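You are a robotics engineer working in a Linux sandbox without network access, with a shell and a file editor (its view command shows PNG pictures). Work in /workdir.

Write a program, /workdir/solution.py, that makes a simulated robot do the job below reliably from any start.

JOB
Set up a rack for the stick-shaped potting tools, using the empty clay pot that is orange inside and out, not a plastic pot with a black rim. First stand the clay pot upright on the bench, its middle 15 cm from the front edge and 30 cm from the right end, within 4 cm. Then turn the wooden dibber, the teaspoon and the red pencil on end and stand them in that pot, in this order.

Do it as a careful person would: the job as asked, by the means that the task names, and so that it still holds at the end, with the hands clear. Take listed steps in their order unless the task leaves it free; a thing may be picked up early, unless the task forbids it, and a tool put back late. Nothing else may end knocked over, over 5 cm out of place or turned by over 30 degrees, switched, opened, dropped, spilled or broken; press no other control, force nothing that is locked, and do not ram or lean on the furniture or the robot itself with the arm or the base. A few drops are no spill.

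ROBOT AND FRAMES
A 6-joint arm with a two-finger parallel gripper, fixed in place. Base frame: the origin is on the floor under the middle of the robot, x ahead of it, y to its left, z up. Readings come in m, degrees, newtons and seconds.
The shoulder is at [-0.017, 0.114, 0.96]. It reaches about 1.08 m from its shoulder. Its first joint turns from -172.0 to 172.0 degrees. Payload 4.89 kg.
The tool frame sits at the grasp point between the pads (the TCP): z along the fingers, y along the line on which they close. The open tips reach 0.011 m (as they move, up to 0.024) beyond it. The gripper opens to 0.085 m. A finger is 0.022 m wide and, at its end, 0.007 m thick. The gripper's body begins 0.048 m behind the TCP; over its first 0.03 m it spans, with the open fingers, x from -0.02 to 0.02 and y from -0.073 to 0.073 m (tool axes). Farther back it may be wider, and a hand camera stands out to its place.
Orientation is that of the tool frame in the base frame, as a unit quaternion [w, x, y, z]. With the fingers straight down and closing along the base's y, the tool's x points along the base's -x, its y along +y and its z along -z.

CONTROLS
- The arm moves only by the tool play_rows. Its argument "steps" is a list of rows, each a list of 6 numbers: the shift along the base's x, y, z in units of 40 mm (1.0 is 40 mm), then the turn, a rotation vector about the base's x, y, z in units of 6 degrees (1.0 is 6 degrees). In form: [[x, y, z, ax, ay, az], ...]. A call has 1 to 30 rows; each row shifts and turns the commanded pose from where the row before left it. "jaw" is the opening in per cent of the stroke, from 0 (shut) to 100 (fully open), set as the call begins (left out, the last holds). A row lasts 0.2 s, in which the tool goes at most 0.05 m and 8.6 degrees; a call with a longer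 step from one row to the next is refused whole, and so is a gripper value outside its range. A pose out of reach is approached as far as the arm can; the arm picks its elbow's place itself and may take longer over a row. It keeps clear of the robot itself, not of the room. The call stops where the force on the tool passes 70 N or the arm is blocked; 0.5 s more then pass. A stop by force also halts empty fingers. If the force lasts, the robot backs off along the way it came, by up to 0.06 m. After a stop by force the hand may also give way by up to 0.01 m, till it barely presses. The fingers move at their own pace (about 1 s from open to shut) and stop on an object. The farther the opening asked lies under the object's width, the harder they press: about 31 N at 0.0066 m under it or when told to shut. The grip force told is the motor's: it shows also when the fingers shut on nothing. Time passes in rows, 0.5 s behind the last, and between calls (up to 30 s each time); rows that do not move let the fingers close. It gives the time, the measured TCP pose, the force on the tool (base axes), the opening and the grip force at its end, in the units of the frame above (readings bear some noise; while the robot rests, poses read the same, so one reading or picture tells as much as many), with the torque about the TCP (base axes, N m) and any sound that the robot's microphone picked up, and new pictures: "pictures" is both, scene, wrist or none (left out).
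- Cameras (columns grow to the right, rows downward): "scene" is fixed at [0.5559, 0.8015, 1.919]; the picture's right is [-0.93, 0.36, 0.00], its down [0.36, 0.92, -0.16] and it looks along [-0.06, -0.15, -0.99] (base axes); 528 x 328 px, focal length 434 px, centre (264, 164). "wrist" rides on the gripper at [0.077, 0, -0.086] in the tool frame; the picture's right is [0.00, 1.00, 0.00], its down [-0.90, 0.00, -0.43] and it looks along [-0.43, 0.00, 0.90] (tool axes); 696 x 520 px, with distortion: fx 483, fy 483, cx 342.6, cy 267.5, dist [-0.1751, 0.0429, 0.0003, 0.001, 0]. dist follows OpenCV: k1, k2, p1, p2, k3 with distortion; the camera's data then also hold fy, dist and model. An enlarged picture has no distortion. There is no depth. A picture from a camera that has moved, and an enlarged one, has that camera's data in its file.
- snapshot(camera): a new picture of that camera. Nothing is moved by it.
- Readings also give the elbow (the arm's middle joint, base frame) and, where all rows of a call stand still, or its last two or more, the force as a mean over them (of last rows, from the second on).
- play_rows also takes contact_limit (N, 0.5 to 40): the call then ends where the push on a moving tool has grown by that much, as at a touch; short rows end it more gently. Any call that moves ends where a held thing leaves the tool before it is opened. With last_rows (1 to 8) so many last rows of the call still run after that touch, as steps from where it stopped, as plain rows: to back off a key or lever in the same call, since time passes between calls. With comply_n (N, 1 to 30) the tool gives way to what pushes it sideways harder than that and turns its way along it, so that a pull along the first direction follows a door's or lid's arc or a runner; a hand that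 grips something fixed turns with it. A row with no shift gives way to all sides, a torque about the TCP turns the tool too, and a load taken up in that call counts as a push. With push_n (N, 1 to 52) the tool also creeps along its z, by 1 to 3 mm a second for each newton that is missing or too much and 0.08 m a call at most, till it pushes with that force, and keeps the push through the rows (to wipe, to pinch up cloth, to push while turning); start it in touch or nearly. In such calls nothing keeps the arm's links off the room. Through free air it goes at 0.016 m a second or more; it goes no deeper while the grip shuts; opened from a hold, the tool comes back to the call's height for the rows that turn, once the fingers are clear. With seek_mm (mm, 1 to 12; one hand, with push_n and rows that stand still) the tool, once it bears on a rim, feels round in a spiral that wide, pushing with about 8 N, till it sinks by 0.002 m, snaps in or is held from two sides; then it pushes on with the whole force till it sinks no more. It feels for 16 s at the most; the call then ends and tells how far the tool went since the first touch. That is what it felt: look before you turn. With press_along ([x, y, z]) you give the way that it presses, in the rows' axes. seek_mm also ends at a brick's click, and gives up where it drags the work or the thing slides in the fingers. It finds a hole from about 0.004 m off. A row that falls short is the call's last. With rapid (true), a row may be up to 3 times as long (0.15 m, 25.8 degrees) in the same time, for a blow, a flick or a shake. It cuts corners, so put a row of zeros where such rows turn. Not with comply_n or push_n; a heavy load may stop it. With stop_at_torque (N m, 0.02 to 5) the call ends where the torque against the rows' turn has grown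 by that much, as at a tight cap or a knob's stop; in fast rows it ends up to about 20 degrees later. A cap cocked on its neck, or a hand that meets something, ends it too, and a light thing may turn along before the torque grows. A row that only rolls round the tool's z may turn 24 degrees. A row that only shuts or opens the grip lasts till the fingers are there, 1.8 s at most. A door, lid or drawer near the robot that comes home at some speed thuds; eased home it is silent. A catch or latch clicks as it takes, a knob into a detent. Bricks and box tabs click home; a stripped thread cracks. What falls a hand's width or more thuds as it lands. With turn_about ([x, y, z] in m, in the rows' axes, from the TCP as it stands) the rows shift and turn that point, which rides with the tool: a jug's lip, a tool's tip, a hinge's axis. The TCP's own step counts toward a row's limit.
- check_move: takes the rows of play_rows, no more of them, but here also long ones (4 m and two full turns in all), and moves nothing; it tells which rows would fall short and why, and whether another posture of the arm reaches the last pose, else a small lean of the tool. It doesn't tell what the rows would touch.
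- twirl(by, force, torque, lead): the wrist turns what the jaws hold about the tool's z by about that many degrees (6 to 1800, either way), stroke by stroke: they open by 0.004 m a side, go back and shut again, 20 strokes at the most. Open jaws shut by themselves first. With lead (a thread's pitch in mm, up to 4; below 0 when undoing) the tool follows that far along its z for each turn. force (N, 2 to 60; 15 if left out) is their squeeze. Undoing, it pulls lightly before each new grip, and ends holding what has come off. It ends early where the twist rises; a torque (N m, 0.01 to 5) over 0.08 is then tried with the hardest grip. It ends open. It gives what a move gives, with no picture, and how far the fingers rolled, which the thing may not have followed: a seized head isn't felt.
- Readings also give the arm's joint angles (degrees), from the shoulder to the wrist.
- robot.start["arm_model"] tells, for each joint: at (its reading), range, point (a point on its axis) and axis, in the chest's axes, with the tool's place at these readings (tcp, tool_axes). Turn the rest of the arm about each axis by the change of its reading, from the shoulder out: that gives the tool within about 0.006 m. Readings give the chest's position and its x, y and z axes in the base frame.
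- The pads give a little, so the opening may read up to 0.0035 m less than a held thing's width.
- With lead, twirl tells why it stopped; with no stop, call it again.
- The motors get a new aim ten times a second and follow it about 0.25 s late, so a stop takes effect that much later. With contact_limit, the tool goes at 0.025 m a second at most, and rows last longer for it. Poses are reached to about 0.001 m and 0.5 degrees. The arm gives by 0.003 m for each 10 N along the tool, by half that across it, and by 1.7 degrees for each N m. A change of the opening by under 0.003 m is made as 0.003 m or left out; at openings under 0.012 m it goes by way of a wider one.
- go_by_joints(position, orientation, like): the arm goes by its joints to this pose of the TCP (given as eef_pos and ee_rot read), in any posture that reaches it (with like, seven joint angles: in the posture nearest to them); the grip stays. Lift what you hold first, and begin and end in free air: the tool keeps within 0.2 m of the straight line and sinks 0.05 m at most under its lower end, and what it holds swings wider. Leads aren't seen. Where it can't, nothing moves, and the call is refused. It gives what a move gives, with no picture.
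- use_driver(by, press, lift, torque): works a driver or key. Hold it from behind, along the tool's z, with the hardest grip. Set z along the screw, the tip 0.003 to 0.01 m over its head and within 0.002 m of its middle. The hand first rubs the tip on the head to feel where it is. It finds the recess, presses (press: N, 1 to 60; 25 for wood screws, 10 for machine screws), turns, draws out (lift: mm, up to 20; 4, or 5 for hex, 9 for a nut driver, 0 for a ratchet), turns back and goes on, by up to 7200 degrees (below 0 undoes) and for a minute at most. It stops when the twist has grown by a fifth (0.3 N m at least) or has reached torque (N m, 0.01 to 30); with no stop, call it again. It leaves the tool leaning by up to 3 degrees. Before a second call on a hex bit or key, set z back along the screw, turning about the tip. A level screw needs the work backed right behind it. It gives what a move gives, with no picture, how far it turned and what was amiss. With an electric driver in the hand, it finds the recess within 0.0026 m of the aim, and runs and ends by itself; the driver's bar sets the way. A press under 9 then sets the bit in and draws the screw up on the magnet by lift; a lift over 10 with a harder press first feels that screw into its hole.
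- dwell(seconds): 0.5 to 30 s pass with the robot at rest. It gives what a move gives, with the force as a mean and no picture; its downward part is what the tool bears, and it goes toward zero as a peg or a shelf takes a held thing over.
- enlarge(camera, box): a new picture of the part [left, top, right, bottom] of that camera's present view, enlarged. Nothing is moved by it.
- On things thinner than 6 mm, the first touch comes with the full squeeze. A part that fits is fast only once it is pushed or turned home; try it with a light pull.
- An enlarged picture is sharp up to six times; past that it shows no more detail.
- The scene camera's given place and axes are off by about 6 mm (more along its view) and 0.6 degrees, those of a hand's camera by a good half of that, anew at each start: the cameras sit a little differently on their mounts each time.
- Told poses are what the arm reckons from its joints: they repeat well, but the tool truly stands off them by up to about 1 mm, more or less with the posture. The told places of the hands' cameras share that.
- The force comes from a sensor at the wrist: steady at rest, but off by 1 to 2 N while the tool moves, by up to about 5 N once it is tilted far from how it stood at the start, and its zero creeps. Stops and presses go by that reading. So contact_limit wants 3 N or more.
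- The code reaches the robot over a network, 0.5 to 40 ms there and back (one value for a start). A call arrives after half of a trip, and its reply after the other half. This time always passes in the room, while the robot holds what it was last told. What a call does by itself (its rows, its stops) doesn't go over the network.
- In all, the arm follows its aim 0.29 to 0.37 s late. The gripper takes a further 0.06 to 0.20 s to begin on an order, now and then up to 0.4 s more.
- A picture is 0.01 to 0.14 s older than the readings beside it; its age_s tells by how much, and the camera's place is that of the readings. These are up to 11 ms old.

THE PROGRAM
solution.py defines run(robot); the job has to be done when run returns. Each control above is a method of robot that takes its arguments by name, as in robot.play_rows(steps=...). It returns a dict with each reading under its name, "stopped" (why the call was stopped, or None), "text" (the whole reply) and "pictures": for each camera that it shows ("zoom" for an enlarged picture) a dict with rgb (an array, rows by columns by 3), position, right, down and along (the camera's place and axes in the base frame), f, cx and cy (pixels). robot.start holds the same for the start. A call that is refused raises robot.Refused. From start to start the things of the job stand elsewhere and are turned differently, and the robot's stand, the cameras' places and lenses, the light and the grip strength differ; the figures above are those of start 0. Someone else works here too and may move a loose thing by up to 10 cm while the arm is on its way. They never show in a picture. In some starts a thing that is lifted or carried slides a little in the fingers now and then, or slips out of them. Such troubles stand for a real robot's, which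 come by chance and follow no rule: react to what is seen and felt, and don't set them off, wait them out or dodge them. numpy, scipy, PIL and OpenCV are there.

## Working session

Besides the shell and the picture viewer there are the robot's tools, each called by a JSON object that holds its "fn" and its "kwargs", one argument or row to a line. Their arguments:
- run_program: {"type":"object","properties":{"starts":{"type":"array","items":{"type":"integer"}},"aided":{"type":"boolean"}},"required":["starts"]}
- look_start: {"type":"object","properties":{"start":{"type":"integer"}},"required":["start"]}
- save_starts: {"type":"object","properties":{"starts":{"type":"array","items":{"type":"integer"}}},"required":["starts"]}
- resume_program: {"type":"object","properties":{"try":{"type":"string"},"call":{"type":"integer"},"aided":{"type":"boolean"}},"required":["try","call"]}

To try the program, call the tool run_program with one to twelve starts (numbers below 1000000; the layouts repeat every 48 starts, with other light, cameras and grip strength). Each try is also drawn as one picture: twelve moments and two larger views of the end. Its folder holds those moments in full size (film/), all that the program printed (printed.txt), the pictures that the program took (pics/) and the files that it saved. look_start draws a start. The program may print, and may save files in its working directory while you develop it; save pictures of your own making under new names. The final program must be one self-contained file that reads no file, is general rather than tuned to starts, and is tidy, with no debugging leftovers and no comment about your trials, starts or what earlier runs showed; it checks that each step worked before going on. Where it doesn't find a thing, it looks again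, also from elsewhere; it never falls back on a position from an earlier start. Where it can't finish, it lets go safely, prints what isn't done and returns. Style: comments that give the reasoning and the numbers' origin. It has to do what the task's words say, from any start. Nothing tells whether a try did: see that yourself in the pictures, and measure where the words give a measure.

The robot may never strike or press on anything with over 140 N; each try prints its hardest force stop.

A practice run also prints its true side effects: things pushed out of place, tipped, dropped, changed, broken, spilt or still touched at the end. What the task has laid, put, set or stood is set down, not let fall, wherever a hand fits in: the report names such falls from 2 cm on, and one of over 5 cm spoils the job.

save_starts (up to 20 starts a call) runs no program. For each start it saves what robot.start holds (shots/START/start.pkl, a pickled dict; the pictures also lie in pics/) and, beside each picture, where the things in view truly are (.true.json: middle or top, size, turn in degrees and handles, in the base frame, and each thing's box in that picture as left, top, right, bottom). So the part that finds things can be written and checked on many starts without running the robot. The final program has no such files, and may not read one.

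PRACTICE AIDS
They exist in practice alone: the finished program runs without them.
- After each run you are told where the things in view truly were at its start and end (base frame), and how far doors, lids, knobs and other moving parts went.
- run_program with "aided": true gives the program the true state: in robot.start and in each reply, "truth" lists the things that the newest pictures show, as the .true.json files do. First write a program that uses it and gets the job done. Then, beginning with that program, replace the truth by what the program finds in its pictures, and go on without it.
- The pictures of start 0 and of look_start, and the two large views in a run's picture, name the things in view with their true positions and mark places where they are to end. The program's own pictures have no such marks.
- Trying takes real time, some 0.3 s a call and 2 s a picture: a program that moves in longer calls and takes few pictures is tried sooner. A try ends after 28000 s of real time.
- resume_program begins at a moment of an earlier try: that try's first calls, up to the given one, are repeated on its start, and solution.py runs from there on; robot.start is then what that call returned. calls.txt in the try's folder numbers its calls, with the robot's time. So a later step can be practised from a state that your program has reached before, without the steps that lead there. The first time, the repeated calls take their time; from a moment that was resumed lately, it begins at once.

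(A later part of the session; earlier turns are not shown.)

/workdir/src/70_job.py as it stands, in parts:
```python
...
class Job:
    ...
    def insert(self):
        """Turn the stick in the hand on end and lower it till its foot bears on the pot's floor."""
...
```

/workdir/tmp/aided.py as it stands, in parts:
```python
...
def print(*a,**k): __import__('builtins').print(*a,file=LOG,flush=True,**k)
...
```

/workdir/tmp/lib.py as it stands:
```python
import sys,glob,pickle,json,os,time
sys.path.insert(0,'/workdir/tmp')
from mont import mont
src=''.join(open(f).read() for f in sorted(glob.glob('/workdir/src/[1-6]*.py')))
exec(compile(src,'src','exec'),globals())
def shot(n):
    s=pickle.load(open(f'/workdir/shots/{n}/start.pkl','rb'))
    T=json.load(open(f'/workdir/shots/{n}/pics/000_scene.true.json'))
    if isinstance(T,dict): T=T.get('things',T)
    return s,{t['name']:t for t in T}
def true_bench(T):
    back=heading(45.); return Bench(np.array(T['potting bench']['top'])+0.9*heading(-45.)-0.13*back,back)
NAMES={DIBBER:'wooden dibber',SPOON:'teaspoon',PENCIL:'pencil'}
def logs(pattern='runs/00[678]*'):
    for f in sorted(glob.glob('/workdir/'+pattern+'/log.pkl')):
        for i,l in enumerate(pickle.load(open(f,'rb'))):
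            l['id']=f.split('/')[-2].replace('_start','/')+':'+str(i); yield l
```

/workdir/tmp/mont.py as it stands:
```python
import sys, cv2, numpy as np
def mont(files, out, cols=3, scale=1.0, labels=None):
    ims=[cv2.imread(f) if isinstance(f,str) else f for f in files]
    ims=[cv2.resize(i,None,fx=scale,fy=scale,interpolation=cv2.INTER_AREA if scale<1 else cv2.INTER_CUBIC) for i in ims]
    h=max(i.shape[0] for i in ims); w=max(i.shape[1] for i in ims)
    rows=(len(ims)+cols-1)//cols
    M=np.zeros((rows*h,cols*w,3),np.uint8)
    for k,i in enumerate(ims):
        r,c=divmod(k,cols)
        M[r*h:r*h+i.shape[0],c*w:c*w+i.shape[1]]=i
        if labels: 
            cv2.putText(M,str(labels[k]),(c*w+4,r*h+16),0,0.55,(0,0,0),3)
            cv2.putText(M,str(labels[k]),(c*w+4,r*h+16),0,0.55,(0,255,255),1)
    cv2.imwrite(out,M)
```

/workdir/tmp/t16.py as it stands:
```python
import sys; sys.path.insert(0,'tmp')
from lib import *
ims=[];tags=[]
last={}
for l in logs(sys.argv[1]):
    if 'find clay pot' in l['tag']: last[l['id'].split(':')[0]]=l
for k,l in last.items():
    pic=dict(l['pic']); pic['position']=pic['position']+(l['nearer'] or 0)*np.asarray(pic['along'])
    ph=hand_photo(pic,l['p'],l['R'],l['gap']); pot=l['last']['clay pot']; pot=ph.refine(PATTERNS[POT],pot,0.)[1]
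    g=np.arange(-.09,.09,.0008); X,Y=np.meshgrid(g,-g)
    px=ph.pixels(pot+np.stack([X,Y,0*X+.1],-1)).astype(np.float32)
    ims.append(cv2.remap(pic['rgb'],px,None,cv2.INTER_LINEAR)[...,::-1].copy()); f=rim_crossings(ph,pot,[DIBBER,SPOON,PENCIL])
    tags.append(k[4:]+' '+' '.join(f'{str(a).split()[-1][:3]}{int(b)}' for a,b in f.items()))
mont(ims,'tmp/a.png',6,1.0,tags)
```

{"fn": "run_program", "kwargs": {
  "starts": [62,63,64,65,66,67,68,69,70,71,72,73],
  "aided": true
}}

```text
start 62: the program ran to its end; ended at 302 s after 145 calls; force stops 0; side effects: none; picture: runs/022_start62/film.png
truly, at the start (base frame, m): clay pot middle [0.567, 0.71, 0.85], turned -45.0 degrees; potting bench top [0.29, 0.926, 0.8], turned -45.0 degrees; wooden dibber middle [0.358, 0.905, 0.81], turned -78.0 degrees; teaspoon middle [0.824, 0.278, 0.807], turned -178.0 degrees; pencil middle [0.472, 0.791, 0.804], turned 26.0 degrees
truly, at the end (base frame, m): clay pot middle [0.73, 0.524, 0.85], turned -49.0 degrees; potting bench top [0.29, 0.926, 0.8], turned -45.0 degrees; wooden dibber middle [0.757, 0.507, 0.876], turned -46.0 degrees; teaspoon middle [0.715, 0.519, 0.863], turned 36.0 degrees; pencil middle [0.719, 0.566, 0.89], turned -80.0 degrees; spray head middle [0.829, 0.781, 0.896], turned -45.0 degrees; pot saucer middle [0.909, 0.612, 0.812], turned -45.0 degrees; mister nozzle middle [0.796, 0.813, 0.974], turned to 90.0 degrees (shut 0.0, open 90.0); mister trigger middle [0.802, 0.808, 0.933], turned to -0.0 degrees (shut 0.0, open 20.0); heated propagator plug middle [1.039, 0.481, 0.848], turned -45.0 degrees; plant mister middle [0.833, 0.776, 0.868], turned -45.0 degrees; heated propagator cord middle [1.047, 0.546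, 0.812]; thermostat dial middle [1.066, 0.663, 0.842], turned to -90.0 degrees (shut -90.0, open 90.0)
truly, parts that move: mister nozzle turns from 0 (shut) to 90 (open) degrees: 90 at the start, 90 to 90 on the way, 90 at the end; mister trigger turns from 0 (shut) to 20 (open) degrees: -0 at the start, -0 to -0 on the way, -0 at the end; propagator switch turns from -12 (shut) to 12 (open) degrees: -12 at the start, -12 to -12 on the way, -12 at the end; thermostat dial turns from -90 (shut) to 90 (open) degrees: -90 at the start, -90 to -90 on the way, -90 at the end; cloth drawer slides from 0 (shut) to 300 (open) mm: 0 at the start, 0 to 0 on the way, 0 at the end
The teaspoon is not made out in the pot, but has not fallen beside it.
The clay pot is in its place, with the dibber, the teaspoon and the pencil in it.
3 troubles: 145s stand_stick teaspoon/pick teaspoon: stopped in row 6: SLIP | 167s stand_stick teaspoon/insert: stopped in row 6: SLIP | 193s stand_stick teaspoon/insert: stopped in row 13: SLIP

start 63: the program ran to its end; ended at 215 s after 98 calls; force stops 0; side effects: none; picture: runs/022_start63/film.png
truly, at the start (base frame, m): clay pot middle [0.622, 0.56, 0.85], turned 92.0 degrees; potting bench top [0.255, 0.891, 0.8], turned -45.0 degrees; wooden dibber middle [0.213, 0.845, 0.81], turned 145.0 degrees; teaspoon middle [0.769, 0.305, 0.807], turned -21.0 degrees; pencil middle [0.527, 0.655, 0.804], turned 63.0 degrees
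truly, at the end (base frame, m): clay pot middle [0.698, 0.485, 0.85], turned 93.0 degrees; potting bench top [0.255, 0.891, 0.8], turned -45.0 degrees; wooden dibber middle [0.723, 0.464, 0.876], turned 143.0 degrees; teaspoon middle [0.723, 0.514, 0.874], turned -127.0 degrees; pencil middle [0.688, 0.524, 0.888], turned -79.0 degrees; spray head middle [0.793, 0.745, 0.896], turned -45.0 degrees; pot saucer middle [0.873, 0.576, 0.812], turned -45.0 degrees; mister trigger middle [0.766, 0.772, 0.933], turned to -0.0 degrees (shut 0.0, open 20.0); heated propagator plug middle [1.004, 0.445, 0.848], turned -45.0 degrees; plant mister middle [0.798, 0.741, 0.868], turned -45.0 degrees; heated propagator cord middle [1.011, 0.51, 0.812]; cloth drawer middle [0.673, 0.559, 0.689], slid to 0.0 (shut 0.0, open 0.3); thermostat dial middle [1.031, 0.628, 0.842], turned to -90.0 degrees (shut -90.0, open 90.0)
truly, parts that move: mister trigger turns from 0 (shut) to 20 (open) degrees: -0 at the start, -0 to -0 on the way, -0 at the end; cloth drawer slides from 0 (shut) to 300 (open) mm: 0 at the start, 0 to 0 on the way, 0 at the end; thermostat dial turns from -90 (shut) to 90 (open) degrees: -90 at the start, -90 to -90 on the way, -90 at the end; propagator lid turns from 0 (shut) to 98 (open) degrees: -0 at the start, -0 to -0 on the way, -0 at the end; label drawer slides from 0 (shut) to 300 (open) mm: 0 at the start, 0 to 0 on the way, 0 at the end
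The clay pot is in its place, with the dibber, the teaspoon and the pencil in it.
1 troubles: 42s carry_pot/shut_on clay pot: the fingers did not shut on the clay pot

start 64: the program ran to its end; ended at 215 s after 90 calls; force stops 0; side effects: none; picture: runs/022_start64/film.png
truly, at the start (base frame, m): clay pot middle [0.752, 0.709, 0.85], turned 7.0 degrees; potting bench top [0.325, 0.962, 0.8], turned -45.0 degrees; wooden dibber middle [0.368, 0.935, 0.81], turned -154.0 degrees; teaspoon middle [0.902, 0.397, 0.807], turned 84.0 degrees; pencil middle [0.597, 0.706, 0.804], turned 42.0 degrees
truly, at the end (base frame, m): clay pot middle [0.77, 0.553, 0.85], turned 10.0 degrees; potting bench top [0.325, 0.962, 0.8], turned -45.0 degrees; wooden dibber middle [0.767, 0.585, 0.876], turned 95.0 degrees; teaspoon middle [0.808, 0.561, 0.873], turned -158.0 degrees; pencil middle [0.805, 0.53, 0.889], turned 135.0 degrees; spray head middle [0.864, 0.816, 0.896], turned -45.0 degrees; mister nozzle middle [0.832, 0.849, 0.974], turned to 90.0 degrees (shut 0.0, open 90.0); mister trigger middle [0.837, 0.843, 0.933], turned to -0.0 degrees (shut 0.0, open 20.0); pot saucer middle [0.944, 0.647, 0.812], turned -45.0 degrees; plant mister middle [0.868, 0.812, 0.868], turned -45.0 degrees; cloth drawer middle [0.743, 0.63, 0.689], slid to 0.0 (shut 0.0, open 0.3); heated propagator plug middle [1.075, 0.516, 0.848], turned -45.0 degrees; plant label middle [0.668, 0.881, 0.804], turned -35.0 degrees; heated propagator cord middle [1.082, 0.581, 0.812]; propagator switch middle [0.943, 0.859, 0.834], turned to -12.0 degrees (shut -12.0, open 12.0)
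truly, parts that move: mister nozzle turns from 0 (shut) to 90 (open) degrees: 90 at the start, 90 to 90 on the way, 90 at the end; mister trigger turns from 0 (shut) to 20 (open) degrees: -0 at the start, -0 to -0 on the way, -0 at the end; cloth drawer slides from 0 (shut) to 300 (open) mm: 0 at the start, 0 to 0 on the way, 0 at the end; propagator switch turns from -12 (shut) to 12 (open) degrees: -12 at the start, -12 to -12 on the way, -12 at the end; propagator needle turns from -57 (shut) to 57 (open) degrees: -18.3 at the start, -18.3 to -18.3 on the way, -18.3 at the end; thermostat dial turns from -90 (shut) to 90 (open) degrees: -90 at the start, -90 to -90 on the way, -90 at the end; label drawer slides from 0 (shut) to 300 (open) mm: 0 at the start, 0 to 0 on the way, 0 at the end
The clay pot is in its place, with the dibber, the teaspoon and the pencil in it.
0 troubles:

start 65: the program ran to its end; ended at 194 s after 82 calls; force stops 0; side effects: none; picture: runs/022_start65/film.png
truly, at the start (base frame, m): clay pot middle [0.554, 0.769, 0.85], turned 65.0 degrees; potting bench top [0.255, 0.962, 0.8], turned -45.0 degrees; wooden dibber middle [0.251, 0.939, 0.81], turned 136.0 degrees; teaspoon middle [0.803, 0.353, 0.807], turned 62.0 degrees; pencil middle [0.383, 0.738, 0.804], turned -57.0 degrees
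truly, at the end (base frame, m): clay pot middle [0.69, 0.545, 0.85], turned 67.0 degrees; potting bench top [0.255, 0.962, 0.8], turned -45.0 degrees; wooden dibber middle [0.713, 0.524, 0.875], turned 141.0 degrees; teaspoon middle [0.722, 0.568, 0.874], turned -146.0 degrees; pencil middle [0.684, 0.569, 0.875], turned -81.0 degrees; spray head middle [0.793, 0.816, 0.896], turned -45.0 degrees; mister nozzle middle [0.761, 0.849, 0.974], turned to 90.0 degrees (shut 0.0, open 90.0); pot saucer middle [0.873, 0.647, 0.812], turned -45.0 degrees; plant mister middle [0.798, 0.812, 0.868], turned -45.0 degrees; duster middle [0.626, 0.679, 0.666], its own corners [[0.482, 0.672, 0.666], [0.627, 0.539, 0.667], [0.762, 0.684, 0.667], [0.617, 0.818, 0.667]], 100% lying open; plant label middle [0.597, 0.881, 0.804], turned -35.0 degrees
truly, parts that move: mister nozzle turns from 0 (shut) to 90 (open) degrees: 90 at the start, 90 to 90 on the way, 90 at the end; propagator switch turns from -12 (shut) to 12 (open) degrees: -12 at the start, -12 to -12 on the way, -12 at the end; cloth drawer slides from 0 (shut) to 300 (open) mm: 0 at the start, 0 to 0 on the way, 0 at the end; thermostat dial turns from -90 (shut) to 90 (open) degrees: -90 at the start, -90 to -90 on the way, -90 at the end
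The clay pot is in its place, with the dibber, the teaspoon and the pencil in it.
0 troubles:

start 66: the program ran to its end; ended at 237 s after 107 calls; force stops 0; side effects: none; picture: runs/022_start66/film.png
truly, at the start (base frame, m): clay pot middle [0.696, 0.593, 0.85], turned 138.0 degrees; potting bench top [0.325, 0.891, 0.8], turned -45.0 degrees; wooden dibber middle [0.473, 0.815, 0.81], turned 90.0 degrees; teaspoon middle [0.88, 0.359, 0.807], turned -70.0 degrees; pencil middle [0.573, 0.554, 0.804], turned 112.0 degrees
truly, at the end (base frame, m): clay pot middle [0.762, 0.482, 0.85], turned 139.0 degrees; potting bench top [0.325, 0.891, 0.8], turned -45.0 degrees; wooden dibber middle [0.786, 0.461, 0.875], turned 133.0 degrees; teaspoon middle [0.787, 0.512, 0.874], turned -136.0 degrees; pencil middle [0.754, 0.506, 0.875], turned -80.0 degrees; spray head middle [0.864, 0.745, 0.896], turned -45.0 degrees; pot saucer middle [0.944, 0.576, 0.812], turned -45.0 degrees; heated propagator plug middle [1.075, 0.445, 0.848], turned -45.0 degrees; plant mister middle [0.868, 0.741, 0.868], turned -45.0 degrees; cloth drawer middle [0.743, 0.559, 0.689], slid to 0.0 (shut 0.0, open 0.3); heated propagator cord middle [1.082, 0.51, 0.812]
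truly, parts that move: cloth drawer slides from 0 (shut) to 300 (open) mm: 0 at the start, 0 to 0 on the way, 0 at the end; thermostat dial turns from -90 (shut) to 90 (open) degrees: -90 at the start, -90 to -90 on the way, -90 at the end; label drawer slides from 0 (shut) to 300 (open) mm: 0 at the start, 0 to 0 on the way, 0 at the end
The clay pot is in its place, with the dibber, the teaspoon and the pencil in it.
1 troubles: 34s carry_pot/expect clay pot: the clay pot is not where it was

start 67: the program ran to its end; ended at 195 s after 84 calls; force stops 0; side effects: none; picture: runs/022_start67/film.png
truly, at the start (base frame, m): clay pot middle [0.567, 0.78, 0.85], turned -13.0 degrees; potting bench top [0.29, 0.997, 0.8], turned -45.0 degrees; wooden dibber middle [0.268, 0.929, 0.81], turned -173.0 degrees; teaspoon middle [0.793, 0.385, 0.807], turned 33.0 degrees; pencil middle [0.417, 0.908, 0.804], turned 30.0 degrees
truly, at the end (base frame, m): clay pot middle [0.727, 0.589, 0.85], turned -11.0 degrees; potting bench top [0.29, 0.997, 0.8], turned -45.0 degrees; wooden dibber middle [0.71, 0.617, 0.876], turned 122.0 degrees; teaspoon middle [0.75, 0.62, 0.874], turned -135.0 degrees; pencil middle [0.752, 0.584, 0.875], turned 179.0 degrees; spray head middle [0.828, 0.852, 0.896], turned -45.0 degrees; pot saucer middle [0.908, 0.683, 0.812], turned -45.0 degrees; plant mister middle [0.833, 0.847, 0.868], turned -45.0 degrees; plant label middle [0.632, 0.916, 0.804], turned -35.0 degrees
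truly, parts that move: cloth drawer slides from 0 (shut) to 300 (open) mm: 0 at the start, 0 to 0 on the way, 0 at the end; propagator switch turns from -12 (shut) to 12 (open) degrees: -12 at the start, -12 to -12 on the way, -12 at the end; thermostat dial turns from -90 (shut) to 90 (open) degrees: -90 at the start, -90 to -90 on the way, -90 at the end
The clay pot is in its place, with the dibber, the teaspoon and the pencil in it.
0 troubles:

start 68: the program ran to its end; ended at 254 s after 110 calls; force stops 0; side effects: none; picture: runs/022_start68/film.png
truly, at the start (base frame, m): clay pot middle [0.63, 0.791, 0.85], turned 141.0 degrees; potting bench top [0.325, 0.962, 0.8], turned -45.0 degrees; wooden dibber middle [0.424, 0.9, 0.81], turned -170.0 degrees; teaspoon middle [0.925, 0.408, 0.807], turned -173.0 degrees; pencil middle [0.478, 0.72, 0.804], turned -124.0 degrees
truly, at the end (base frame, m): clay pot middle [0.759, 0.55, 0.85], turned 140.0 degrees; potting bench top [0.325, 0.962, 0.8], turned -45.0 degrees; wooden dibber middle [0.748, 0.581, 0.875], turned 104.0 degrees; teaspoon middle [0.796, 0.561, 0.873], turned -172.0 degrees; pencil middle [0.782, 0.533, 0.877], turned -15.0 degrees; spray head middle [0.864, 0.816, 0.896], turned -45.0 degrees; mister nozzle middle [0.831, 0.849, 0.974], turned to 90.0 degrees (shut 0.0, open 90.0); pot saucer middle [0.944, 0.647, 0.812], turned -45.0 degrees; plant mister middle [0.868, 0.812, 0.868], turned -45.0 degrees; cloth drawer middle [0.743, 0.63, 0.689], slid to 0.0 (shut 0.0, open 0.3); duster middle [0.696, 0.68, 0.666], its own corners [[0.552, 0.673, 0.666], [0.697, 0.539, 0.667], [0.832, 0.685, 0.667], [0.688, 0.818, 0.667]], 100% lying open; plant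 label middle [0.667, 0.881, 0.804], turned -35.0 degrees; heated propagator plug middle [1.075, 0.517, 0.848], turned -45.0 degrees
truly, parts that move: mister nozzle turns from 0 (shut) to 90 (open) degrees: 90 at the start, 90 to 90 on the way, 90 at the end; cloth drawer slides from 0 (shut) to 300 (open) mm: 0 at the start, 0 to 0 on the way, 0 at the end; propagator switch turns from -12 (shut) to 12 (open) degrees: -12 at the start, -12 to -12 on the way, -12 at the end; label drawer slides from 0 (shut) to 300 (open) mm: 0 at the start, 0 to 0 on the way, 0 at the end
The clay pot is in its place, with the dibber, the teaspoon and the pencil in it.
1 troubles: 79s pick wooden dibber/expect wooden dibber: the wooden dibber is not where it was

start 69: the program ran to its end; ended at 232 s after 97 calls; force stops 0; side effects: none; picture: runs/022_start69/film.png
truly, at the start (base frame, m): clay pot middle [0.533, 0.677, 0.85], turned 91.0 degrees; potting bench top [0.219, 0.926, 0.8], turned -45.0 degrees; wooden dibber middle [0.231, 1.051, 0.81], turned 160.0 degrees; teaspoon middle [0.745, 0.438, 0.807], turned 37.0 degrees; pencil middle [0.276, 0.742, 0.804], turned -77.0 degrees
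truly, at the end (base frame, m): clay pot middle [0.66, 0.507, 0.85], turned 92.0 degrees; potting bench top [0.219, 0.926, 0.8], turned -45.0 degrees; wooden dibber middle [0.682, 0.487, 0.875], turned 144.0 degrees; teaspoon middle [0.675, 0.542, 0.874], turned -123.0 degrees; pencil middle [0.645, 0.53, 0.876], turned 113.0 degrees; pot saucer middle [0.838, 0.612, 0.812], turned -45.0 degrees; plant mister middle [0.762, 0.776, 0.868], turned -45.0 degrees; cloth drawer middle [0.637, 0.595, 0.689], slid to 0.0 (shut 0.0, open 0.3); plant label middle [0.562, 0.845, 0.804], turned -35.0 degrees; duster middle [0.59, 0.644, 0.666], its own corners [[0.447, 0.637, 0.666], [0.592, 0.503, 0.667], [0.727, 0.649, 0.667], [0.582, 0.782, 0.667]], 100% lying open
truly, parts that move: cloth drawer slides from 0 (shut) to 300 (open) mm: 0 at the start, 0 to 0 on the way, 0 at the end
The clay pot is in its place, with the dibber, the teaspoon and the pencil in it.
0 troubles:

start 70: the program ran to its end; ended at 192 s after 84 calls; force stops 0; side effects: none; picture: runs/022_start70/film.png
truly, at the start (base frame, m): clay pot middle [0.696, 0.604, 0.85], turned 11.0 degrees; potting bench top [0.29, 0.926, 0.8], turned -45.0 degrees; wooden dibber middle [0.159, 0.964, 0.81], turned -123.0 degrees; teaspoon middle [0.87, 0.323, 0.807], turned -11.0 degrees; pencil middle [0.346, 0.709, 0.804], turned -49.0 degrees
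truly, at the end (base frame, m): clay pot middle [0.727, 0.514, 0.85], turned 14.0 degrees; potting bench top [0.29, 0.926, 0.8], turned -45.0 degrees; wooden dibber middle [0.726, 0.544, 0.873], turned 91.0 degrees; teaspoon middle [0.764, 0.515, 0.873], turned -175.0 degrees; pencil middle [0.754, 0.483, 0.889], turned 134.0 degrees; spray head middle [0.829, 0.781, 0.896], turned -45.0 degrees; pot saucer middle [0.909, 0.612, 0.812], turned -45.0 degrees; mister nozzle middle [0.796, 0.813, 0.974], turned to 90.0 degrees (shut 0.0, open 90.0); heated propagator plug middle [1.039, 0.481, 0.848], turned -45.0 degrees; mister trigger middle [0.802, 0.808, 0.933], turned to -0.0 degrees (shut 0.0, open 20.0); plant mister middle [0.833, 0.776, 0.868], turned -45.0 degrees; cloth drawer middle [0.708, 0.595, 0.689], slid to 0.0 (shut 0.0, open 0.3); heated propagator cord middle [1.047, 0.546, 0.812]; thermostat dial middle [1.066, 0.663, 0.842], turned to -90.0 degrees (shut -90.0, open 90.0)
truly, parts that move: mister nozzle turns from 0 (shut) to 90 (open) degrees: 90 at the start, 90 to 90 on the way, 90 at the end; mister trigger turns from 0 (shut) to 20 (open) degrees: -0 at the start, -0 to -0 on the way, -0 at the end; cloth drawer slides from 0 (shut) to 300 (open) mm: 0 at the start, 0 to 0 on the way, 0 at the end; propagator switch turns from -12 (shut) to 12 (open) degrees: -12 at the start, -12 to -12 on the way, -12 at the end; thermostat dial turns from -90 (shut) to 90 (open) degrees: -90 at the start, -90 to -90 on the way, -90 at the end; label drawer slides from 0 (shut) to 300 (open) mm: 0 at the start, 0 to 0 on the way, 0 at the end
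The clay pot is in its place, with the dibber, the teaspoon and the pencil in it.
0 troubles:

start 71: the program ran to its end; ended at 247 s after 109 calls; force stops 0; side effects: none; picture: runs/022_start71/film.png
truly, at the start (base frame, m): clay pot middle [0.736, 0.723, 0.85], turned -105.0 degrees; potting bench top [0.29, 0.997, 0.8], turned -45.0 degrees; wooden dibber middle [0.283, 1.033, 0.81], turned -2.0 degrees; teaspoon middle [0.871, 0.479, 0.807], turned -77.0 degrees; pencil middle [0.437, 0.901, 0.804], turned -63.0 degrees
truly, at the end (base frame, m): clay pot middle [0.728, 0.588, 0.85], turned -104.0 degrees; potting bench top [0.29, 0.997, 0.8], turned -45.0 degrees; wooden dibber middle [0.721, 0.619, 0.875], turned -82.0 degrees; teaspoon middle [0.766, 0.599, 0.874], turned -167.0 degrees; pencil middle [0.758, 0.558, 0.89], turned -42.0 degrees; spray head middle [0.829, 0.851, 0.896], turned -45.0 degrees; pot saucer middle [0.909, 0.682, 0.812], turned -45.0 degrees; mister nozzle middle [0.796, 0.884, 0.974], turned to 90.0 degrees (shut 0.0, open 90.0); mister trigger middle [0.802, 0.878, 0.933], turned to -0.0 degrees (shut 0.0, open 20.0); heated propagator plug middle [1.039, 0.552, 0.848], turned -45.0 degrees; plant mister middle [0.833, 0.847, 0.868], turned -45.0 degrees; cloth drawer middle [0.708, 0.665, 0.689], slid to 0.0 (shut 0.0, open 0.3); heated propagator cord middle [1.047, 0.616, 0.812]
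truly, parts that move: mister nozzle turns from 0 (shut) to 90 (open) degrees: 90 at the start, 90 to 90 on the way, 90 at the end; mister trigger turns from 0 (shut) to 20 (open) degrees: -0 at the start, -0 to -0 on the way, -0 at the end; cloth drawer slides from 0 (shut) to 300 (open) mm: 0 at the start, 0 to 0 on the way, 0 at the end; propagator switch turns from -12 (shut) to 12 (open) degrees: -12 at the start, -12 to -12 on the way, -12 at the end; thermostat dial turns from -90 (shut) to 90 (open) degrees: -90 at the start, -90 to -90 on the way, -90 at the end; label drawer slides from 0 (shut) to 300 (open) mm: 0 at the start, 0 to 0 on the way, 0 at the end
The clay pot is in its place, with the dibber, the teaspoon and the pencil in it.
0 troubles:

start 72: the program ran to its end; ended at 254 s after 116 calls; force stops 0; side effects: none; picture: runs/022_start72/film.png
truly, at the start (base frame, m): clay pot middle [0.635, 0.725, 0.85], turned -44.0 degrees; potting bench top [0.325, 0.962, 0.8], turned -45.0 degrees; wooden dibber middle [0.351, 0.913, 0.81], turned -134.0 degrees; teaspoon middle [0.844, 0.47, 0.807], turned 23.0 degrees; pencil middle [0.576, 0.612, 0.804], turned -69.0 degrees
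truly, at the end (base frame, m): clay pot middle [0.758, 0.547, 0.85], turned -40.0 degrees; potting bench top [0.325, 0.962, 0.8], turned -45.0 degrees; wooden dibber middle [0.753, 0.577, 0.876], turned 82.0 degrees; teaspoon middle [0.762, 0.518, 0.866], turned 88.0 degrees; pencil middle [0.793, 0.572, 0.889], turned -131.0 degrees; pot saucer middle [0.944, 0.647, 0.812], turned -45.0 degrees; heated propagator plug middle [1.075, 0.516, 0.848], turned -45.0 degrees; heated propagator cord middle [1.082, 0.581, 0.812]
truly, parts that move: cloth drawer slides from 0 (shut) to 300 (open) mm: 0 at the start, 0 to 0 on the way, 0 at the end
The clay pot is in its place, with the dibber, the teaspoon and the pencil in it.
1 troubles: 40s carry_pot/shut_on clay pot: the fingers did not shut on the clay pot

start 73: the program ran to its end; ended at 246 s after 108 calls; force stops 0; side effects: none; picture: runs/022_start73/film.png
truly, at the start (base frame, m): clay pot middle [0.528, 0.711, 0.85], turned -115.0 degrees; potting bench top [0.29, 0.926, 0.8], turned -45.0 degrees; wooden dibber middle [0.318, 0.917, 0.81], turned -4.0 degrees; teaspoon middle [0.837, 0.274, 0.807], turned 78.0 degrees; pencil middle [0.413, 0.812, 0.804], turned -130.0 degrees
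truly, at the end (base frame, m): clay pot middle [0.73, 0.507, 0.85], turned -114.0 degrees; potting bench top [0.29, 0.926, 0.8], turned -45.0 degrees; wooden dibber middle [0.716, 0.535, 0.875], turned -65.0 degrees; teaspoon middle [0.762, 0.53, 0.874], turned -139.0 degrees; pencil middle [0.751, 0.491, 0.876], turned -25.0 degrees; spray head middle [0.829, 0.781, 0.896], turned -45.0 degrees; mister nozzle middle [0.796, 0.813, 0.974], turned to 90.0 degrees (shut 0.0, open 90.0); pot saucer middle [0.909, 0.612, 0.812], turned -45.0 degrees; plant mister middle [0.833, 0.776, 0.868], turned -45.0 degrees; plant label middle [0.632, 0.845, 0.804], turned -35.0 degrees
truly, parts that move: mister nozzle turns from 0 (shut) to 90 (open) degrees: 90 at the start, 90 to 90 on the way, 90 at the end; cloth drawer slides from 0 (shut) to 300 (open) mm: 0 at the start, 0 to 0 on the way, 0 at the end; propagator switch turns from -12 (shut) to 12 (open) degrees: -12 at the start, -12 to -12 on the way, -12 at the end
The clay pot is in its place, with the dibber, the teaspoon and the pencil in it.
2 troubles: 76s stand_stick wooden dibber/insert: stopped in row 7: SLIP | 137s pick teaspoon/expect teaspoon: the teaspoon is not where it was
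```

```bash
cd /workdir; awk '$1>=20 && $1<=62' runs/022_start63/log.txt | cut -c1-170; echo; awk '$1>=20 && $1<=60' runs/022_start72/log.txt | cut -c1-170; echo; awk '$1>=195' runs/022_start62/log.txt | cut -c1-330; python3 tmp/t16.py 'runs/02[12]*'
```

```text
   23   ->fits clay pot 0.70e(5,5) 0.70e(5,5)
   23   ->fits clay pot 0.94e(6,-0)
   23   ->fits clay pot 
   23   ->fits wooden dibber 
   23   ->fits wooden dibber 
   23   ->fits wooden dibber 0.66e(3,2,-1) 0.54e(10,-4,-1)
   23   ->fits teaspoon 0.74e(7,-1,-0) 0.54e(0,1,-1)
   23   ->fits teaspoon 
   23   ->fits teaspoon 
   23   ->fits red pencil 
   23   ->fits red pencil 0.97e(6,1,-1) 0.73e(-1,-14,179) 0.58e(24,37,-180)
   23   ->fits red pencil 
   23  find clay pot
   31     ->fits clay pot 0.91e(4,-0) 0.91e(4,-0) 0.80e(4,-1)
   31 ->check_pot {} nearer 0.008091567644190525 
   31carry_pot [0.7, 0.481, 0.8]
   35  expect clay pot
   39   ->feel False [-0.001, -0.0, -0.001] gap 0.0324
   40     ->grip 0.0
   42   TROUBLE in shut_on: the fingers did not shut on the clay pot gap 0.032 p [0.6244 0.5057 0.9022]
   42recover
   44  find clay pot
   48     ->fits clay pot 0.97e(3,1) 0.97e(3,1) 0.97e(3,2)
   50     ->fits clay pot 0.98e(2,-0) 0.98e(2,-0) 0.98e(2,1)
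   50 ->check_pot {} nearer 0.008091567644190525 
   50carry_pot [0.7, 0.481, 0.8]
   53  expect clay pot
   57   ->feel False [-0.0, 0.0, -0.001] gap 0.032
   58     ->grip 0.0058
  214confirm

   22   ->fits clay pot 
   22   ->fits clay pot 0.96e(-3,1)
   22   ->fits clay pot 
   22   ->fits wooden dibber 
   22   ->fits wooden dibber 0.55e(-4,2,-0) 0.55e(-4,2,-0)
   22   ->fits wooden dibber 0.80e(-3,1,-0) 0.63e(-6,-3,0) 0.63e(4,8,1)
   22   ->fits teaspoon 0.74e(0,-1,-0) 0.46e(83,30,172)
   22   ->fits teaspoon 
   22   ->fits teaspoon 
   22   ->fits red pencil 0.98e(-2,3,-1) 0.80e(3,-8,-180) 0.74e(-7,14,179)
   22   ->fits red pencil 0.99e(-4,2,-1) 0.81e(0,-8,-179) 0.73e(-9,17,180)
   22   ->fits red pencil 
   22  find clay pot
   29     ->fits clay pot 0.98e(-3,2) 0.97e(-3,3)
   29 ->check_pot {} nearer 0.0015612688723882857 
   29carry_pot [0.762, 0.553, 0.8]
   33  expect clay pot
   37   ->feel False [-0.001, -0.001, -0.0] gap 0.0325
   39     ->grip 0.0
   40   TROUBLE in shut_on: the fingers did not shut on the clay pot gap 0.0316 p [0.6441 0.6746 0.9028]
   40recover
   43  find clay pot
   46     ->fits clay pot 0.95e(-3,2)
   48     ->fits clay pot 0.98e(-3,3)
   48 ->check_pot {} nearer 0.0015612688723882857 
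   48carry_pot [0.762, 0.553, 0.8]
   52  expect clay pot
   56   ->feel False [0.0, -0.001, -0.001] gap 0.0319
   57     ->grip 0.0064
  253confirm

   29carry_pot [0.729, 0.522, 0.8]
        agrees clay pot seen 0.84 score 0.92 e(3,2)
   53stand_stick wooden dibber
        agrees wooden dibber seen 1.00 score 0.70 e(1,3,0)
   96stand_stick teaspoon
        agrees teaspoon seen 1.00 score 0.46 e(2,-2,1)
        agrees teaspoon seen 1.00 score 0.77 e(3,4,1)
        agrees teaspoon seen 1.00 score 0.76 e(3,3,1)
        agrees teaspoon seen 1.00 score 0.69 e(2,3,0)
  195  find teaspoon
  199     ->fits teaspoon 0.70e(-0,3,1)
  201     ->fits teaspoon 0.72e(0,2,-0)
  201   ->direct_grasp <cost=5.651 place=0.036 tilt=30.0 skew=0.0 q=[4, 47, 82, 148, 67, 131]>
  201  pick teaspoon <cost=5.651 place=0.036 tilt=30.0 skew=0.0 q=[4, 47, 82, 148, 67, 131]>
  207    expect teaspoon
        agrees teaspoon seen 1.00 score 0.75 e(0,2,-0)
  211     ->feel True [-0.0, 0.0, 0.007] gap 0.0357
  214       ->grip 0.008
  215  insert
  215     ->stand <cost=5.42 bearing=60.0 q=[25, 47, 88, 189, 75, -13]>
  226    expect clay pot
  236     ->feel True [-0.0, -0.0, 0.008] gap 0.008
  241    find clay pot
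  248       ->fits clay pot 0.92e(-0,4)
  248   ->check_pot {'wooden dibber': '324.0000'} nearer -0.002007478312247931 wooden dibber [0.757, 0.506, 0.876] tilt 77 z [0.804, 0.947]; teaspoon [0.715, 0.519, 0.863] tilt 57 z [0.8, 0.927]
  248  find teaspoon
  250     ->fits teaspoon 
  253     ->fits teaspoon 
  256     ->fits teaspoon 
  256stand_stick red pencil
  256  find red pencil
  259     ->fits red pencil 0.89e(0,4,0) 0.80e(-12,-3,-180) 0.79e(-13,-3,-180)
  259   ->direct_grasp <cost=4.356 place=0.042 tilt=20.0 skew=0.0 q=[58, 54, 64, 135, 101, 31]>
  259  pick red pencil <cost=4.356 place=0.042 tilt=20.0 skew=0.0 q=[58, 54, 64, 135, 101, 31]>
  268    expect red pencil
        agrees red pencil seen 1.00 score 0.95 e(0,4,0)
  271     ->feel True [-0.0, -0.0, 0.007] gap 0.0353
  274       ->grip 0.0076
  275  insert
  275     ->stand <cost=3.728 bearing=105.0 q=[18, 51, 62, 117, 35, 94]>
  282    expect clay pot
  292     ->feel True [0.0, -0.0, 0.014] gap 0.0067
  297    find clay pot
  301       ->fits clay pot 0.90e(-1,3) 0.90e(-1,3)
  301   ->check_pot {'wooden dibber': '324.0000', 'red pencil': '106.0000', 'teaspoon': '220.0000'} nearer -0.002007478312247931 wooden dibber [0.757, 0.507, 0.876] tilt 77 z [0.805, 0.948]; teaspoon [0.715, 0.519, 0.863] tilt 58 z [0.799, 0.927]; pencil [0.719, 0.566, 0.89] tilt 73 z [0.806, 0.973]
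  301confirm
  301    find clay pot
  302       ->fits clay pot 0.91e(-2,3)
  302   ->check_pot {'wooden dibber': '324.0000', 'red pencil': '106.0000', 'teaspoon': '220.0000'} nearer -0.002007478312247931 wooden dibber [0.757, 0.507, 0.876] tilt 77 z [0.805, 0.948]; teaspoon [0.715, 0.519, 0.863] tilt 58 z [0.799, 0.927]; pencil [0.719, 0.566, 0.89] tilt 73 z [0.806, 0.973]
cpu 30.702633406
```

View /workdir/tmp/a.png

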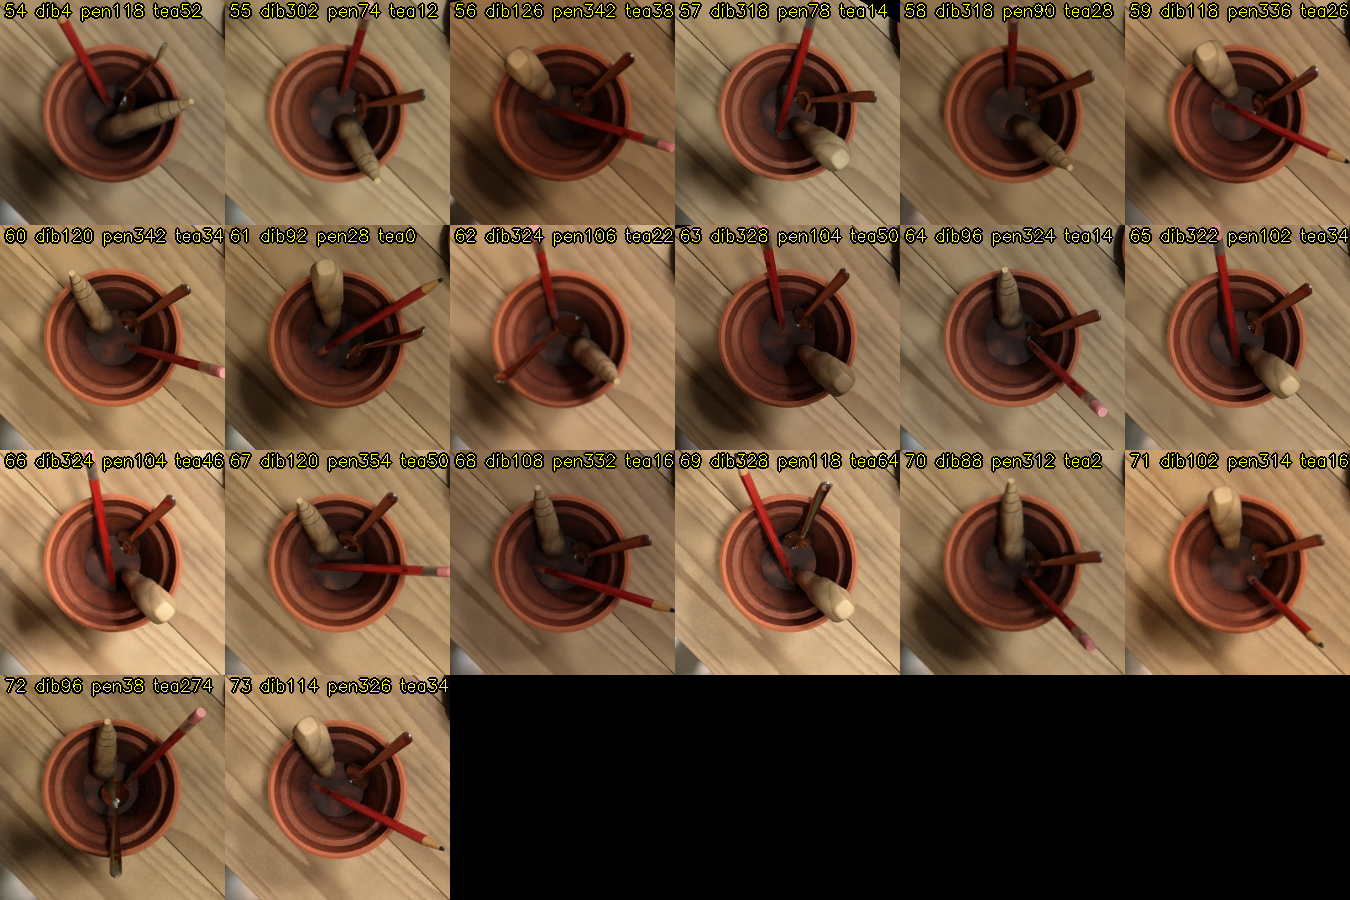

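```bash
cd /workdir; grep -h "agrees clay" runs/022_start63/log.txt runs/022_start72/log.txt; cat > tmp/t22.py <<'E'
import sys; sys.path.insert(0,'tmp')
from lib import *
ims=[];tags=[]
for pat in ('runs/022_start63','runs/022_start72'):
    for l in logs(pat):
        if 28<l['t']<50 and ('clay pot' in l['tag']):
            print(l['id'],round(l['t']),l['tag'],l['truth']['clay pot']['centre'],'clay pot' in l['now'])
E
python3 tmp/t22.py
```

```text
        agrees clay pot seen 0.84 score 0.88 e(3,-0)
        agrees clay pot seen 0.84 score 0.94 e(2,-0)
        agrees clay pot seen 0.84 score 0.91 e(-3,2)
        agrees clay pot seen 0.83 score 0.89 e(-3,3)
022/63:4 31 check_pot/find clay pot/look [0.622, 0.56, 0.85] True
022/63:5 35 carry_pot/expect clay pot [0.622, 0.56, 0.85] True
022/63:6 48 check_pot/find clay pot/look [0.558, 0.538, 0.85] True
022/63:7 50 check_pot/find clay pot/look [0.558, 0.538, 0.85] True
022/72:3 29 check_pot/find clay pot/look [0.635, 0.725, 0.85] True
022/72:4 33 carry_pot/expect clay pot [0.635, 0.725, 0.85] True
022/72:5 46 check_pot/find clay pot/look [0.656, 0.66, 0.85] True
022/72:6 48 check_pot/find clay pot/look [0.656, 0.66, 0.85] True
```

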